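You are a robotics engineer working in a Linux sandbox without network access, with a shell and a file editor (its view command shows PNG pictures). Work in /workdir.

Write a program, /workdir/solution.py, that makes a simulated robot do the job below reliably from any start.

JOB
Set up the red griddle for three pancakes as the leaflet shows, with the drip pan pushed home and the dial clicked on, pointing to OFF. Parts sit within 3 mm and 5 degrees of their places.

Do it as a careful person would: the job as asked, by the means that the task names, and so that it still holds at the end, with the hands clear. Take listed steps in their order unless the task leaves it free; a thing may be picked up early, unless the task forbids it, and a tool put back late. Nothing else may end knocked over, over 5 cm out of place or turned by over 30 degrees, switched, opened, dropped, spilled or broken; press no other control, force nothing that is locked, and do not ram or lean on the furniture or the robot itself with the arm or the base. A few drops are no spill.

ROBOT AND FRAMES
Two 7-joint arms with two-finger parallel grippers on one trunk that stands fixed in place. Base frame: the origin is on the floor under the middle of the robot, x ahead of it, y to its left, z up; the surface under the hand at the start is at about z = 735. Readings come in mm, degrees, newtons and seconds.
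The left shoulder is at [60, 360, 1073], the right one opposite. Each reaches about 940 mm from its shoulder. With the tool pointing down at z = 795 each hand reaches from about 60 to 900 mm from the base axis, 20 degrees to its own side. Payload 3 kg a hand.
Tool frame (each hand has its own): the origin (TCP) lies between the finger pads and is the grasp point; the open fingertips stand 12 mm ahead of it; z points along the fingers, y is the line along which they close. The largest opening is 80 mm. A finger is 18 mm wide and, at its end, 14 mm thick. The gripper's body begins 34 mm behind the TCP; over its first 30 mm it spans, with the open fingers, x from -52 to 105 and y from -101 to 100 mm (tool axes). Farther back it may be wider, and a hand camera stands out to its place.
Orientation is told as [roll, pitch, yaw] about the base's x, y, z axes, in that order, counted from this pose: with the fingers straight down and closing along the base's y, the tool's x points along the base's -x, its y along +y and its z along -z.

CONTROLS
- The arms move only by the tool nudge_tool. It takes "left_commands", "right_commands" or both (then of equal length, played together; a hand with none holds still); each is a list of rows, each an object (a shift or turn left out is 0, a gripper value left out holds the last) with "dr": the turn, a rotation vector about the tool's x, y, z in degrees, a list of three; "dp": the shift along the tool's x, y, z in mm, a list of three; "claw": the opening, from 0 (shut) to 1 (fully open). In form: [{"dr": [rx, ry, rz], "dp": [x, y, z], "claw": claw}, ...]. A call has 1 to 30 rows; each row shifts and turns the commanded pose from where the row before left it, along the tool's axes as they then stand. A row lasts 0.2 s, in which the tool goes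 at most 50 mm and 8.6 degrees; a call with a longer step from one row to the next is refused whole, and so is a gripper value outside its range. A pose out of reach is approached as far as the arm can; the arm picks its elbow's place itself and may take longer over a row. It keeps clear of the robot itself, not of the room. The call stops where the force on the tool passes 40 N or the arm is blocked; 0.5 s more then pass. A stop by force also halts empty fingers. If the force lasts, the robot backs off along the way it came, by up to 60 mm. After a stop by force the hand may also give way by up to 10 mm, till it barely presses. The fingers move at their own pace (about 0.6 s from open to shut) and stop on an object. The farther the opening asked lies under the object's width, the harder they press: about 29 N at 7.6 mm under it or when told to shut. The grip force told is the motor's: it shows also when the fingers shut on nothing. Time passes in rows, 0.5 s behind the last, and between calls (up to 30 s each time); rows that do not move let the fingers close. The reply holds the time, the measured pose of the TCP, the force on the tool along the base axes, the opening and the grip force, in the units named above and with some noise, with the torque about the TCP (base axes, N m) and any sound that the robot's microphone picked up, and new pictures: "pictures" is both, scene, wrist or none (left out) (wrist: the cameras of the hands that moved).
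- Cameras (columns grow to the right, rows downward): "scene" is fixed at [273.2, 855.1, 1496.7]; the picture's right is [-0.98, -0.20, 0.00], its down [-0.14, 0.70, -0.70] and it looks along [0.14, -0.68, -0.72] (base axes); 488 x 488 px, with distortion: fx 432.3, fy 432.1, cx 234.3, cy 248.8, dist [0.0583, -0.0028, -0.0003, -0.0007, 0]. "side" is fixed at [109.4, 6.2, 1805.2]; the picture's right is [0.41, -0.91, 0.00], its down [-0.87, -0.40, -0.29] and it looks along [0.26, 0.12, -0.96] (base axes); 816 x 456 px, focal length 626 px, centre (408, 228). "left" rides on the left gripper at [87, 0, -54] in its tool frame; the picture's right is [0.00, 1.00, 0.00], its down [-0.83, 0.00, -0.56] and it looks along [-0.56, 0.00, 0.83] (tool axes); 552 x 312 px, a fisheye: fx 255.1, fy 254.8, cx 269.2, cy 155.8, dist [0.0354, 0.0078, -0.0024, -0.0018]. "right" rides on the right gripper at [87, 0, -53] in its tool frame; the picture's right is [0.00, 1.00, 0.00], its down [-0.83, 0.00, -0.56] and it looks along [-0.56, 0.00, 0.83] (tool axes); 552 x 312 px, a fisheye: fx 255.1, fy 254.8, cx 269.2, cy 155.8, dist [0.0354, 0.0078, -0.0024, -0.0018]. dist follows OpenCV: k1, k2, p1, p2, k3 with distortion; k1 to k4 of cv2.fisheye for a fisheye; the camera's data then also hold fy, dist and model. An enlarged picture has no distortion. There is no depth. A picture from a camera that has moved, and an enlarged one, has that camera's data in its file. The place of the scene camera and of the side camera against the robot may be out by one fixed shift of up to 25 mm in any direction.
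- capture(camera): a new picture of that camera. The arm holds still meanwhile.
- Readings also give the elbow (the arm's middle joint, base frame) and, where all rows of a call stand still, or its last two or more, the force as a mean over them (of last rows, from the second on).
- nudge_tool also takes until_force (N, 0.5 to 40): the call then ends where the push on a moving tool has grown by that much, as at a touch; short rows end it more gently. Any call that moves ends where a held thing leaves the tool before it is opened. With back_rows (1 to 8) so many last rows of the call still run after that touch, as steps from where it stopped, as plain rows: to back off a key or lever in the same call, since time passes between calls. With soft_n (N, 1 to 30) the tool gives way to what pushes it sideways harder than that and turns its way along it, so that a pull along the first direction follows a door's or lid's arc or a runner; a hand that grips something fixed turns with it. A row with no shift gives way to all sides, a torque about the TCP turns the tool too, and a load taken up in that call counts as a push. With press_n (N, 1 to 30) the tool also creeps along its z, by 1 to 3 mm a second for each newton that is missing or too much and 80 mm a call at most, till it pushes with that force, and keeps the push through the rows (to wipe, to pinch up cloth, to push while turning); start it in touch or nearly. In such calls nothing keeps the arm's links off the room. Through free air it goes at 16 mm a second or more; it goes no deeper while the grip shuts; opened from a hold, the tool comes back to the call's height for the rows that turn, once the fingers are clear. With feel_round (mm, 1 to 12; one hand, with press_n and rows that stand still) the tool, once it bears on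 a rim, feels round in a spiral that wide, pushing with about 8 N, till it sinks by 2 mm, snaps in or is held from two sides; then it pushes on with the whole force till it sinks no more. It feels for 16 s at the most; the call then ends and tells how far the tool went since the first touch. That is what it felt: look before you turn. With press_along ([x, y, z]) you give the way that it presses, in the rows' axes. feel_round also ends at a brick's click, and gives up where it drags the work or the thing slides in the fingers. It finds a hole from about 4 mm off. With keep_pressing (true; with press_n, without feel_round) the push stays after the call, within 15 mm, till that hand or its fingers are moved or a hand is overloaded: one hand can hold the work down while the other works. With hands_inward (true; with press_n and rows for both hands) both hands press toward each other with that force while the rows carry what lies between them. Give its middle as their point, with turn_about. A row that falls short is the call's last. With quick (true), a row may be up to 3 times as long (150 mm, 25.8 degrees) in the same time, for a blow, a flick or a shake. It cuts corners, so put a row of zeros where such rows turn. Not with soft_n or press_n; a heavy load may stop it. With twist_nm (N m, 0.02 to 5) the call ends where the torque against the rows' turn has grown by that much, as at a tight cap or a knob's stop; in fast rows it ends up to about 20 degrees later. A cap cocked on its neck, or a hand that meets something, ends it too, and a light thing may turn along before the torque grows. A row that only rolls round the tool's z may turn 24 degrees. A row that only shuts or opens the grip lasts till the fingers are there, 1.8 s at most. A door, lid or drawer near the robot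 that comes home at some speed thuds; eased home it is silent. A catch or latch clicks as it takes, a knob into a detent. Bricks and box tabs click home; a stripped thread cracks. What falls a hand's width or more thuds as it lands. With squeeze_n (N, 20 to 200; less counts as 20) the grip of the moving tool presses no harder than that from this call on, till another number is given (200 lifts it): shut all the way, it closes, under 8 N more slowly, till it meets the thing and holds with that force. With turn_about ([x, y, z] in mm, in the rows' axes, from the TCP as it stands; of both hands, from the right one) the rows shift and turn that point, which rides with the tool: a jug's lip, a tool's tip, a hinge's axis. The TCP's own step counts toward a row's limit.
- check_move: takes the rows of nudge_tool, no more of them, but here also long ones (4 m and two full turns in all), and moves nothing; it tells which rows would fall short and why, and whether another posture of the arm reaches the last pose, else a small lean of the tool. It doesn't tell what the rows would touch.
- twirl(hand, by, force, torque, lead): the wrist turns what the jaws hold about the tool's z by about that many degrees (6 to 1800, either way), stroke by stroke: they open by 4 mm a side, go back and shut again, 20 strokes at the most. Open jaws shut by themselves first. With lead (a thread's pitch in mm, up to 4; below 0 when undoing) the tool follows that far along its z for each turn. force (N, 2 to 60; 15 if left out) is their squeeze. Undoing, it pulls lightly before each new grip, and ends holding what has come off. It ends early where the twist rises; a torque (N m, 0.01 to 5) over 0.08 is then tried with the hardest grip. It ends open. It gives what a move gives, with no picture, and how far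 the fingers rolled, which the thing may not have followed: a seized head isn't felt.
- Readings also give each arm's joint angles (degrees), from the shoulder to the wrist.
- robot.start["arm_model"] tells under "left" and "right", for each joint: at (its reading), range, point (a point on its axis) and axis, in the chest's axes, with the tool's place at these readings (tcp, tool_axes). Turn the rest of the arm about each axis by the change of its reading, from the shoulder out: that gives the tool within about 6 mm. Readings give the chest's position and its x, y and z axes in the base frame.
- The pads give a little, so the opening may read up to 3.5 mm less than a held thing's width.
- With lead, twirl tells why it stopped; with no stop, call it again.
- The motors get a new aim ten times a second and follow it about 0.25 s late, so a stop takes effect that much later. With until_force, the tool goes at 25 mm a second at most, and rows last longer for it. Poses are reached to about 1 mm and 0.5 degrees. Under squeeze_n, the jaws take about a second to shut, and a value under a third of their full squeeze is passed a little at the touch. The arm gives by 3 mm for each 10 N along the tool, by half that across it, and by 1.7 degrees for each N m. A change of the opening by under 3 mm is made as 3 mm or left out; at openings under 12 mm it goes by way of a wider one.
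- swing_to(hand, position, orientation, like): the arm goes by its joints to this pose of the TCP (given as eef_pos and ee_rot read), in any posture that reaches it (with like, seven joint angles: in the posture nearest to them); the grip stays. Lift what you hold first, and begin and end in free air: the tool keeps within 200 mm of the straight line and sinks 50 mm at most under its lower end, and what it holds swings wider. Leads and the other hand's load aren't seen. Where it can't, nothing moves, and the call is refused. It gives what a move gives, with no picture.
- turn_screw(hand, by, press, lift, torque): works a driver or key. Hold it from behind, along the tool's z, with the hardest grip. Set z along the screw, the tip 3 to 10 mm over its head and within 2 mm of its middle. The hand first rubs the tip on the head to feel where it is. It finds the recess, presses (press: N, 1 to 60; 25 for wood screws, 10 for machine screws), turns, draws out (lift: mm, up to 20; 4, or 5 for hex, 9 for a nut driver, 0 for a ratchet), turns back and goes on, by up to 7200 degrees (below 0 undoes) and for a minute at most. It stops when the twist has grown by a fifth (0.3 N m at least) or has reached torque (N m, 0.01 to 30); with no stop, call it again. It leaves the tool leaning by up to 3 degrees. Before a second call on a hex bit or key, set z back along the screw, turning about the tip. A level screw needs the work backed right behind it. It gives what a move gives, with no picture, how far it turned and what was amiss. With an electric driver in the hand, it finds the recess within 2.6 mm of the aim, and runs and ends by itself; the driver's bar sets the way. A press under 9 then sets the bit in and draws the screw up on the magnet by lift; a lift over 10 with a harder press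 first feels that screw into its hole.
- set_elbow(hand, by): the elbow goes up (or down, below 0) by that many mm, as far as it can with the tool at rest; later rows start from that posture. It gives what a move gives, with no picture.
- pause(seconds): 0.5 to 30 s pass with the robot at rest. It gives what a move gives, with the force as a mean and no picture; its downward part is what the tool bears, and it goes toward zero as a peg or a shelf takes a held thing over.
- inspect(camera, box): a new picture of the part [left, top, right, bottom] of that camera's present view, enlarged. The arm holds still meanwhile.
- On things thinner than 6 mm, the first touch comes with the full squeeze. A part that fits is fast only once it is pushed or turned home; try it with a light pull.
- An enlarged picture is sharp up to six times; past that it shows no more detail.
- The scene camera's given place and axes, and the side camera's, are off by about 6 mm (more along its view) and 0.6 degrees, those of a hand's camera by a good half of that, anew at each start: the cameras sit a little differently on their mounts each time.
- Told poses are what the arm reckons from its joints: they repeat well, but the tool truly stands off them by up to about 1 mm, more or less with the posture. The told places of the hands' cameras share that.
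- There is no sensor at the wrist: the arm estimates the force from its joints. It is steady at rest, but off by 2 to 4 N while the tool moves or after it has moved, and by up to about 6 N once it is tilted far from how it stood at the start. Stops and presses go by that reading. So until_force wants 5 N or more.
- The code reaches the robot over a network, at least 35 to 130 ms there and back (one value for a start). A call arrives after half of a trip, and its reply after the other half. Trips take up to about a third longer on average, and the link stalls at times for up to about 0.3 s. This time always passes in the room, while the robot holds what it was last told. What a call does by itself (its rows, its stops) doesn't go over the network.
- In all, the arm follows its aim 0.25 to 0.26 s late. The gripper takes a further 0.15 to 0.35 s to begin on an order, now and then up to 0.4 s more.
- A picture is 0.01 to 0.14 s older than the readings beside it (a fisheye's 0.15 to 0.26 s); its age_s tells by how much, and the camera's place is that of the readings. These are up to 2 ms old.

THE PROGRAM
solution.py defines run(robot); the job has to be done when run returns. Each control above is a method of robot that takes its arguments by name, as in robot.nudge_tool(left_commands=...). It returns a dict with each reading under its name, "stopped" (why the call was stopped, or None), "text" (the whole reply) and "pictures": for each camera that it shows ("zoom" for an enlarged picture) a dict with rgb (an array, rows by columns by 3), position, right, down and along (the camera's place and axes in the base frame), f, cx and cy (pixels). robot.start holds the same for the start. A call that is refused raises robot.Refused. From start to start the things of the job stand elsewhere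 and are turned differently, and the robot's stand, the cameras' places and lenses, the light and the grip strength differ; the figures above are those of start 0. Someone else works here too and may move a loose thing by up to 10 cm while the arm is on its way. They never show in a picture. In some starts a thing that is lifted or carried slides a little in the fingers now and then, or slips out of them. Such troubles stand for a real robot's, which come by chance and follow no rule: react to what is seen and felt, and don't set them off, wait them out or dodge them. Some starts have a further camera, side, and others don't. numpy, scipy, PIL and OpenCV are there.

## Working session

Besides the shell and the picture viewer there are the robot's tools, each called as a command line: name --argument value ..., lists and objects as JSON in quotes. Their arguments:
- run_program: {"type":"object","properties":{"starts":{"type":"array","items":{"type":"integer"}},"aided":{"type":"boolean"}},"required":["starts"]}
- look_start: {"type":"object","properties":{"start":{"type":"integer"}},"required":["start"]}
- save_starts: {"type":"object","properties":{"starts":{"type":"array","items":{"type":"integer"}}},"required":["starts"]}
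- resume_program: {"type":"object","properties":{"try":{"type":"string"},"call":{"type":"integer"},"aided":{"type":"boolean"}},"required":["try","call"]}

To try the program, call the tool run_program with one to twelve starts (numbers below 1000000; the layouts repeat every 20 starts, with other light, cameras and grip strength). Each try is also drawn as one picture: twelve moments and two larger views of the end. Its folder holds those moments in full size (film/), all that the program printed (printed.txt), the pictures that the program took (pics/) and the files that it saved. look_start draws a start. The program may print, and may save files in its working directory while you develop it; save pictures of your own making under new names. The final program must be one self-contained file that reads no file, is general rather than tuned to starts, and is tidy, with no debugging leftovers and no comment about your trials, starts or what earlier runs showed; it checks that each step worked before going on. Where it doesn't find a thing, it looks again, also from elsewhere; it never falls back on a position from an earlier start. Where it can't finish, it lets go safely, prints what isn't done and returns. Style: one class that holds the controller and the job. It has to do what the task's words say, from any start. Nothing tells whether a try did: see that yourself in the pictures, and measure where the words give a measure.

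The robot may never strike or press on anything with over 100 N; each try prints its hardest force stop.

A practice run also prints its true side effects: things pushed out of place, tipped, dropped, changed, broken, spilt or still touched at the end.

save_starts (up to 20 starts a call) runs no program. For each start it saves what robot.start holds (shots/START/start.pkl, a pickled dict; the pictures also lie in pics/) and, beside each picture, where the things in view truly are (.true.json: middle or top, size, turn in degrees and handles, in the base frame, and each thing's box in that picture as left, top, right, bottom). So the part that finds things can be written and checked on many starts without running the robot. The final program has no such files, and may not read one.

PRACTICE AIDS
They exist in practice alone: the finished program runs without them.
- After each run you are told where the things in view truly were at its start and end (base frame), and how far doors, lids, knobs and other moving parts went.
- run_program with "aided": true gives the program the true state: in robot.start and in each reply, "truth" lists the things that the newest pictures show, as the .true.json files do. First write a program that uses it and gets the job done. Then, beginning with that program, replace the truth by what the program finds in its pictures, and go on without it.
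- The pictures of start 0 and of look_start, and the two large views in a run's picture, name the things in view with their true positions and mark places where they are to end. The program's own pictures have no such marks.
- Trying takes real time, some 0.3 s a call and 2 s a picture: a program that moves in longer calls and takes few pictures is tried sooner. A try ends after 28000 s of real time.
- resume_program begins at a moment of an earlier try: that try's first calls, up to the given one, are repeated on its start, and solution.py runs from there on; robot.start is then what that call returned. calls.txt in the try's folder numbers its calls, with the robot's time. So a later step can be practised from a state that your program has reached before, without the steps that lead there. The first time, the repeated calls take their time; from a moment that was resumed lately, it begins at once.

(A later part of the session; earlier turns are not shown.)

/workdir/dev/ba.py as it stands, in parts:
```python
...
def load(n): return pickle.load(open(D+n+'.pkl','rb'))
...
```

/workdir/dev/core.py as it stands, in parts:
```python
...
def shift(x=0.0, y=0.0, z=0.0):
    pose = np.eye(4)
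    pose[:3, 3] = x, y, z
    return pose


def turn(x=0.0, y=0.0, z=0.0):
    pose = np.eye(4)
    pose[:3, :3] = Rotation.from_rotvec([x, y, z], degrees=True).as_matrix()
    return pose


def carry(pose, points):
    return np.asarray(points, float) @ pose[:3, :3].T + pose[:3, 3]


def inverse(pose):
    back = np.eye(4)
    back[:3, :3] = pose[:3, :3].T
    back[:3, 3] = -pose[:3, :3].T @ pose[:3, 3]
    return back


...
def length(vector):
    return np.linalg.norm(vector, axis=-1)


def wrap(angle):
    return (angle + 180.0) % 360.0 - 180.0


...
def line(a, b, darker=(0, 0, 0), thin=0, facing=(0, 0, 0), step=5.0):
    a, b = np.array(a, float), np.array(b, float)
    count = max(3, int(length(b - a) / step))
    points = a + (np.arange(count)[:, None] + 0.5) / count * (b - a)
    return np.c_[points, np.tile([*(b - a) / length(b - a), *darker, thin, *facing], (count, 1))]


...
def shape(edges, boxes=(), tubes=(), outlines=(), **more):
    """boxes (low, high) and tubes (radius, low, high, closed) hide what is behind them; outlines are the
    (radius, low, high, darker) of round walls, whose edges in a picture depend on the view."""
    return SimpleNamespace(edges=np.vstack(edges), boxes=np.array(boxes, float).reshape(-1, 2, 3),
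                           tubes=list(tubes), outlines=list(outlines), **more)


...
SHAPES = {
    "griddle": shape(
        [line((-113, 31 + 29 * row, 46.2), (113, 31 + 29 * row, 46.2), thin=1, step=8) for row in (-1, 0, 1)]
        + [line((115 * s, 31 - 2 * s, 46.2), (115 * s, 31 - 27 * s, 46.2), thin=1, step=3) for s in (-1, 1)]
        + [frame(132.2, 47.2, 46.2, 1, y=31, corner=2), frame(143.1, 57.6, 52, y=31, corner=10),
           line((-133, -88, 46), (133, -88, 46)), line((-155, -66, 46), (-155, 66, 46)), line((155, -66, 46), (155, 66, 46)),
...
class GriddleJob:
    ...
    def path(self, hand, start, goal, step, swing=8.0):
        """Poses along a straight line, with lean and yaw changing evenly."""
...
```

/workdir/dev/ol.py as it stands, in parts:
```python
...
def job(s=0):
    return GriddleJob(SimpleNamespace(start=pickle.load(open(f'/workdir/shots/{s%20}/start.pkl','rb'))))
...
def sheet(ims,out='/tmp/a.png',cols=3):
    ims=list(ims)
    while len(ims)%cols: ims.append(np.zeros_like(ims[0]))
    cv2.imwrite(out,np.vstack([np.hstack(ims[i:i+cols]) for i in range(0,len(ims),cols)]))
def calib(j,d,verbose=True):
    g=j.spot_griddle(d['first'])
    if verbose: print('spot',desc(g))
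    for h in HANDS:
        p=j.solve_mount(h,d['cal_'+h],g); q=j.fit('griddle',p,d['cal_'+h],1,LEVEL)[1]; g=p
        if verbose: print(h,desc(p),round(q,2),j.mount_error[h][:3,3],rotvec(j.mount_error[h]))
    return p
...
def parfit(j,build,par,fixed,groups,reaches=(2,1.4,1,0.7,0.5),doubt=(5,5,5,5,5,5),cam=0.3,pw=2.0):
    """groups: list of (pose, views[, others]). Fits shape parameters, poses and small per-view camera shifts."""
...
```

```bash
cd /workdir; d=$(ls -d runs/008*); echo $d; sed "s/'size': [^]]*], //g; s/'name': //g; s/'centre': //g; s/'foot_top_z'://g; s/ right ([^)]*) yaw [^]]*]//; s/ F \[[^]]*]//" $d/log.txt | cut -c1-200
```

```text
runs/008_start0
(504.6,176.6,734.5) yaw -89.2 tilt [ 0. -0.] 0.9018574447109088
c0 found (604.0,-94.9,742.0) yaw -87.6 tilt [-0.  -0.1] 0.95 {'paper collar', [605.0, -94.0, 769.0], 'yaw': -15.0, 'tilt': 0,  [743.0, 795.0]}
c0 shut w 2.2 g 29.0 M [-0.19, 0.15, -0.01] stop False [0.25, 1.92, -1.99] []
c0 lifted w 2.2 g 28.6 M [-0.23, -0.06, -0.11] stop False [0.1, 1.78, -2.33] []
c0 slid (-1.1,-0.9,-0.5) yaw 1.0 tilt [ 0.2 -0.1] 0.9 {'paper collar', [604.0, -93.0, 809.0], 'yaw': -17.0, 'tilt': 0,  [783.0, 835.0]}
c0 lifted w 2.2 g 29.0 M [-0.06, -0.03, -0.05] stop False [-0.13, 0.29, -1.9] []
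c0 slid (-1.2,-0.9,-0.5) yaw 0.4 tilt [ 0.2 -0.1] 0.91 {'paper collar', [604.0, -93.0, 809.0], 'yaw': -17.0, 'tilt': 0,  [783.0, 835.0]}
c0 open w 16.0 g 0.1 M [-0.11, 0.03, -0.09] stop False [0.23, 1.07, -2.56] []
pan found (387.0,-47.0,741.7) yaw -89.6 tilt [ 0.1 -0.5] 0.89 {'drip pan', [388.0, -47.0, 754.0], 'yaw': -90.0, 'tilt': 0,  [743.0, 765.0]}
dz 1.2791269924591688
pan shut w 25.9 g 28.7 M [-0.08, 0.27, 0.02] stop False [1.19, 0.53, -0.32] []
pan in w 25.9 g 28.7 M [-0.26, 0.04, -0.08] stop False [-0.86, 0.89, -1.41] []
(-0.3,-67.9,2.2) yaw -0.2 tilt [-0.1  0. ] 
pan in w 25.9 g 28.6 M [-0.12, 0.06, -0.03] stop False [-0.38, 0.41, -1.95] []
(0.2,-64.3,2.1) yaw 0.3 tilt [-0.1  0. ] 
pan in w 25.9 g 29.2 M [-0.3, 0.06, -0.01] stop False [-5.33, -0.49, -1.01] []
(-0.5,-63.3,1.6) yaw -0.2 tilt [0.2 0. ] 
pan in w 25.9 g 29.1 M [-0.3, -0.01, -0.16] stop False [-14.63, -0.21, 1.13] []
(-0.8,-58.9,2.7) yaw 0.2 tilt [-0.2 -0.1] 
pan in w 25.9 g 29.0 M [-0.31, -0.13, -0.11] stop False [-15.89, 0.48, 1.6] []
(-1.6,-51.3,2.2) yaw 0.4 tilt [0.1 0. ] 
pan in w 25.9 g 29.0 M [-0.27, -0.15, 0.05] stop False [-16.76, 3.09, 0.75] []
(-1.2,-40.1,2.2) yaw -0.0 tilt [-0.1  0.1] 
pan in w 25.9 g 29.1 M [-0.23, -0.01, 0.1] stop False [-15.05, 5.48, 1.24] []
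(-0.9,-30.5,2.1) yaw 0.1 tilt [-0.1  0.2] 
open w 40.0 g 0.0 M [-0.27, 0.07, 0.0] stop False [0.6, 1.19, -1.18] []
{'drip pan', [407.0, 247.0, 756.0], 'yaw': -89.0, 'tilt': 2,  [744.0, 768.0]}
behind w 0.0 g 22.7 M [-0.08, 0.06, -0.1] stop False [-0.27, 0.84, -2.01] []
push -32 w 0.0 g 22.9 M [-0.21, 0.13, -0.03] stop False [1.16, 1.22, -1.83] []
(0.4,-32.0,-0.3) yaw -
push -26 w 0.0 g 22.3 M [-0.3, 0.09, 0.03] stop False [-6.77, 2.75, -2.4] []
(-1.1,-30.2,-1.0) yaw 
push -20 w 0.0 g 23.2 M [-0.3, 0.15, 0.01] stop False [-14.55, 4.46, -2.63] []
(-2.0,-24.1,-0.6) yaw 
push -14 w 0.0 g 22.5 M [-0.39, 0.09, -0.14] stop False [-14.78, 4.95, -1.69] []
(-0.1,-13.4,1.2) yaw 0
push -9 w 0.0 g 22.9 M [-0.37, 0.14, -0.04] stop False [-14.68, 5.09, -0.14] []
(-0.8,-9.7,1.3) yaw -0
push -6 w 0.0 g 23.0 M [-0.36, 0.17, -0.02] stop False [-16.24, 6.82, 0.52] []
(-1.2,-6.5,0.5) yaw 0.
push -4 w 0.0 g 22.8 M [-0.34, -0.12, -0.06] stop False [-13.56, 7.76, -0.1] []
(1.1,-1.4,0.5) yaw -0.
{'drip pan', [436.0, 249.0, 755.0], 'yaw': -90.0, 'tilt': 0,  [744.0, 766.0]} {'red griddle', [526.0, 174.0, 765.0], 'yaw': -94.0, 'tilt': 0,  [735.0, 794.0]}
push -3 w 0.0 g 23.1 M [-0.38, -0.14, -0.09] stop False [-11.66, 4.46, 1.19] []
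(1.2,-1.4,0.1) yaw -0.
push -2 w 0.0 g 22.6 M [-0.24, -0.05, -0.06] stop False [-11.08, 2.12, 0.73] []
(1.2,-1.3,-0.2) yaw -0
{'drip pan', [436.0, 249.0, 755.0], 'yaw': -90.0, 'tilt': 1,  [743.0, 767.0]} {'red griddle', [526.0, 174.0, 765.0], 'yaw': -94.0, 'tilt': 0,  [735.0, 794.0]}
push -1 w 0.0 g 22.8 M [-0.26, -0.1, -0.06] stop False [-10.39, 0.71, 1.08] []
(0.6,-1.4,-1.2) yaw -0
push 0 w 0.0 g 22.7 M [-0.2, 0.01, -0.14] stop False [-11.73, 0.7, 0.16] []
(-0.5,-1.0,-0.5) yaw 0
{'drip pan', [437.0, 249.0, 755.0], 'yaw': -91.0, 'tilt': 1,  [743.0, 767.0]} {'red griddle', [526.0, 174.0, 765.0], 'yaw': -94.0, 'tilt': 0,  [735.0, 794.0]}
push 1 w 0.0 g 22.6 M [-0.17, 0.03, -0.15] stop False [-12.89, 1.92, -0.63] []
(-0.4,-0.8,0.1) yaw 0.
push 2 w 0.0 g 22.7 M [-0.24, 0.0, -0.15] stop False [-16.01, 1.82, 0.19] []
(-0.6,1.5,0.2) yaw 0.2
{'drip pan', [439.0, 249.0, 755.0], 'yaw': -91.0, 'tilt': 0,  [744.0, 767.0]} {'red griddle', [526.0, 174.0, 765.0], 'yaw': -94.0, 'tilt': 0,  [735.0, 794.0]}
push 3 w 0.0 g 22.2 M [-0.29, 0.0, -0.08] stop False [-15.78, 2.31, -0.24] []
(-0.4,2.5,-0.1) yaw -0
push 4 w 0.0 g 23.0 M [-0.28, -0.05, -0.12] stop False [-16.12, 3.12, -0.24] []
(-0.2,4.4,0.2) yaw 0.0
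{'drip pan', [442.0, 249.0, 755.0], 'yaw': -91.0, 'tilt': 0,  [744.0, 766.0]} {'red griddle', [526.0, 174.0, 765.0], 'yaw': -94.0, 'tilt': 0,  [735.0, 794.0]}
push 6 w 0.0 g 22.7 M [-0.24, -0.05, -0.07] stop False [-16.51, 2.29, 0.65] []
(0.4,5.9,0.1) yaw 0.0 
{'drip pan', [443.0, 249.0, 755.0], 'yaw': -91.0, 'tilt': 0,  [744.0, 766.0]} {'red griddle', [527.0, 174.0, 765.0], 'yaw': -94.0, 'tilt': 0,  [735.0, 794.0]}
{'drip pan', [443.0, 249.0, 755.0], 'yaw': -91.0, 'tilt': 0,  [744.0, 766.0]} {'red griddle', [527.0, 174.0, 765.0], 'yaw': -94.0, 'tilt': 0,  [735.0, 794.0]}
```

```bash
cd /workdir
cat > /tmp/a.py <<'E'
import sys; sys.path.insert(0,'/workdir/dev')
from ol import *
import json
for s in range(20):
    T={}
    for f in glob.glob(f'shots/{s}/pics/*.true.json'):
        for t in json.load(open(f))['things']: T[(t['name'],tuple(t['centre']))]=t
    g=[t for t in T.values() if t['name']=='red griddle'][0]; G=shift(*g['centre'][:2],735)@turn(z=g['yaw'])
    o=f"{s:2d} G {g['centre'][:2]} {g['yaw']}"
    for n in('leaflet','drip pan','heat dial','whisk rack'):
        for t in T.values():
            if t['name']==n:
                c=carry(inverse(G),t['centre'])
                if n!='leaflet' or abs(c[0])<200: o+=f" | {n[:5]} {c[0]:.0f},{c[1]:.0f} y{wrap(t['yaw']-g['yaw']):.0f}"
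    print(o)
j=job(0); d=pickle.load(open('runs/005_start0/survey.pkl','rb')); calib(j,d,False)
def leaf(p):
    return shape([line((-200,p.y0,p.z0),(200,p.y0,p.z0),step=9.7)]+[line((s*p.w,p.y0+5*p.k,p.z0+5),(s*p.w,p.y0+200*p.k,p.z0+200),step=9.7) for s in(-1,1)],middle=50)
V=[d['sur_left'][0],d['sur_left'][3],d['sur_right'][0],d['sur_right'][3],d['first']]
par=dict(y0=-96,z0=1,w=210,k=0.5); core.SHAPES['tmp']=leaf(SimpleNamespace(**par))
I,_=parfit(j,leaf,par,[],[(shift(755,185,735)@turn(z=-94),V)],reaches=(10,6,4,2,1),doubt=(.3,.3,.1,.01,.01,.5),pw=10)
sheet([cv2.resize(i,(400,400)) for i in I],'/tmp/a.png',5)
E
python3 /tmp/a.py
```

```text
 0 G [506.0, 177.0] -89.0 | leafl -4,249 y-5 | drip  222,-122 y-1 | heat  318,-124 y60
 1 G [551.0, 225.0] -90.0 | leafl -46,276 y-4 | drip  155,-182 y114 | heat  201,-94 y-83
 2 G [594.0, 228.0] -91.0 | drip  227,-102 y1 | heat  194,19 y-160
 3 G [518.0, 165.0] -95.0 | drip  243,-168 y-135 | heat  211,15 y30 | whisk 543,215 y5
 4 G [562.0, 135.0] -90.0 | leafl -56,262 y1 | drip  173,-187 y-73 | heat  229,22 y71
 5 G [556.0, 232.0] -91.0 | drip  184,-152 y93 | heat  210,-74 y-33 | whisk 574,189 y1
 6 G [491.0, 170.0] -88.0 | leafl -64,254 y0 | drip  179,-166 y-72 | heat  199,-88 y5 | whisk 571,174 y-2
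 7 G [504.0, 282.0] -95.0 | drip  238,-96 y5 | heat  146,-171 y165 | whisk 559,231 y5
 8 G [508.0, 224.0] -90.0 | leafl 59,268 y-14 | drip  115,-183 y56 | heat  232,-66 y-96
 9 G [529.0, 163.0] -90.0 | drip  112,-204 y-67 | heat  212,-125 y-12 | whisk 558,156 y0
10 G [587.0, 123.0] -95.0 | leafl -154,250 y3 | drip  219,-136 y-85 | heat  210,53 y30
11 G [500.0, 175.0] -90.0 | drip  222,-112 y0 | heat  199,25 y161 | whisk 570,185 y0
12 G [513.0, 169.0] -89.0 | leafl -90,258 y6 | drip  214,-129 y-1 | heat  259,3 y79 | whisk 567,162 y-1
13 G [611.0, 81.0] -83.0 | drip  197,-207 y-4 | heat  211,-81 y-51
14 G [507.0, 173.0] -87.0 | leafl 101,251 y6 | drip  211,-122 y-5 | heat  221,4 y20 | whisk 577,148 y-3
15 G [568.0, 234.0] -85.0 | drip  219,-150 y-5 | heat  305,-34 y126 | whisk 591,116 y-5
16 G [551.0, 175.0] -90.0 | drip  150,-177 y-82 | heat  190,34 y50 | whisk 570,184 y0
17 G [515.0, 119.0] -85.0 | leafl 72,243 y-11 | drip  204,-145 y-5 | heat  108,-176 y-91 | whisk 577,120 y-5
18 G [581.0, 126.0] -91.0 | leafl -46,247 y-5 | drip  207,-202 y157 | heat  201,-19 y78
19 G [513.0, 222.0] -91.0 | leafl 64,228 y2 | drip  147,-183 y116 | heat  205,-12 y-37Traceback (most recent call last):
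  File "/tmp/a.py", line 21, in <module>
    I,_=parfit(j,leaf,par,[],[(shift(755,185,735)@turn(z=-94),V)],reaches=(10,6,4,2,1),doubt=(.3,.3,.1,.01,.01,.5),pw=10)
        ~~~~~~^^^^^^^^^^^^^^^^^^^^^^^^^^^^^^^^^^^^^^^^^^^^^^^^^^^^^^^^^^^^^^^^^^^^^^^^^^^^^^^^^^^^^^^^^^^^^^^^^^^^^^^^^^^
  File "/workdir/dev/ol.py", line 58, in parfit
    x=least_squares(res,x,loss='cauchy',max_nfev=8).x
      ~~~~~~~~~~~~~^^^^^^^^^^^^^^^^^^^^^^^^^^^^^^^^
    return func(*args, **kwargs)
    result = trf(vector_fun.fun, vector_fun.jac, x0, f0, J0, lb, ub, ftol, xtol,
                 gtol, max_nfev, x_scale, loss_function, tr_solver,
                 tr_options.copy(), verbose, callback=callback_wrapped)
    return trf_no_bounds(
        fun, jac, x0, f0, J0, ftol, xtol, gtol, max_nfev, x_scale,
        loss_function, tr_solver, tr_options, verbose, callback=callback)
    f_new = fun(x_new)
    self._update_fun()
    ~~~~~~~~~~~~~~~~^^
    self.f = self.fun_wrapped(xp_copy(self.x))
             ~~~~~~~~~~~~~~~~^^^^^^^^^^^^^^^^^
    return np.atleast_1d(self.fun(x))
                         ~~~~~~~~^^^
    return self.f(x, *self.args, **self.kwargs)
           ~~~~~~^^^^^^^^^^^^^^^^^^^^^^^^^^^^^^
  File "/workdir/dev/ol.py", line 55, in res
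    u,sc=j.project(v,carry(p,allrows(v,p)[0][ok,:3])); o.append(((u-goal)*n).sum(1)*sc*np.sqrt(st)/max(0.15,0.3*reach))
                             ~~~~~~~~~~~~~~~^^^^^^^
IndexError: boolean index did not match indexed array along axis 0; size of axis is 87 but size of corresponding boolean axis is 85
```

View /tmp/a.png

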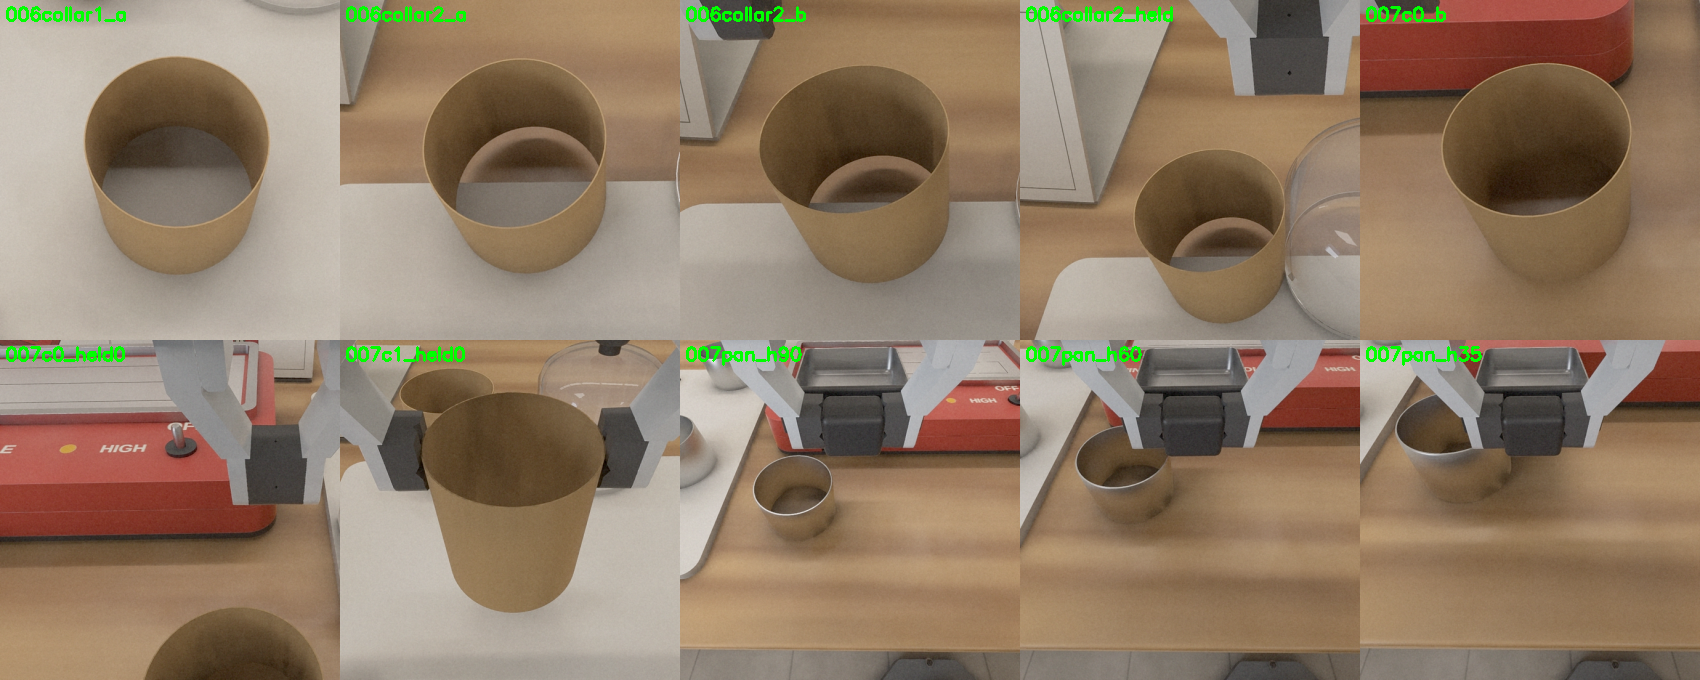

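```bash
cd /workdir; cat > /tmp/a.py <<'E'
import sys; sys.path.insert(0,'/workdir/dev')
from ol import *
j=job(0); d=pickle.load(open('runs/005_start0/survey.pkl','rb')); calib(j,d,False)
def L(a,b,n): return line(a,b,step=length(np.subtract(b,a))/(n+.5))
def leaf(p):
    return shape([L((-200,p.y0,p.z0),(200,p.y0,p.z0),40)]+[L((s*p.w,p.y0+5*p.k,p.z0+5),(s*p.w,p.y0+200*p.k,p.z0+200),20) for s in(-1,1)],middle=50)
V=[d['sur_left'][0],d['sur_left'][3],d['sur_right'][0],d['sur_right'][3],d['first']]
par=dict(y0=-96,z0=1,w=210,k=0.5); core.SHAPES['tmp']=leaf(SimpleNamespace(**par))
I,_=parfit(j,leaf,par,[],[(shift(755,185,735)@turn(z=-94),V)],reaches=(10,6,4,2,1),doubt=(.3,.3,.1,.01,.01,.5),pw=10)
sheet([cv2.resize(i,(400,400)) for i in I[:4]],'/tmp/a.png',4)
E
python3 /tmp/a.py
```

```text
{'y0': -95.66, 'z0': 4.34, 'w': 210.22, 'k': 0.58} ['(755.0,185.1,735.0) yaw -93.8 lean 0.0']
```

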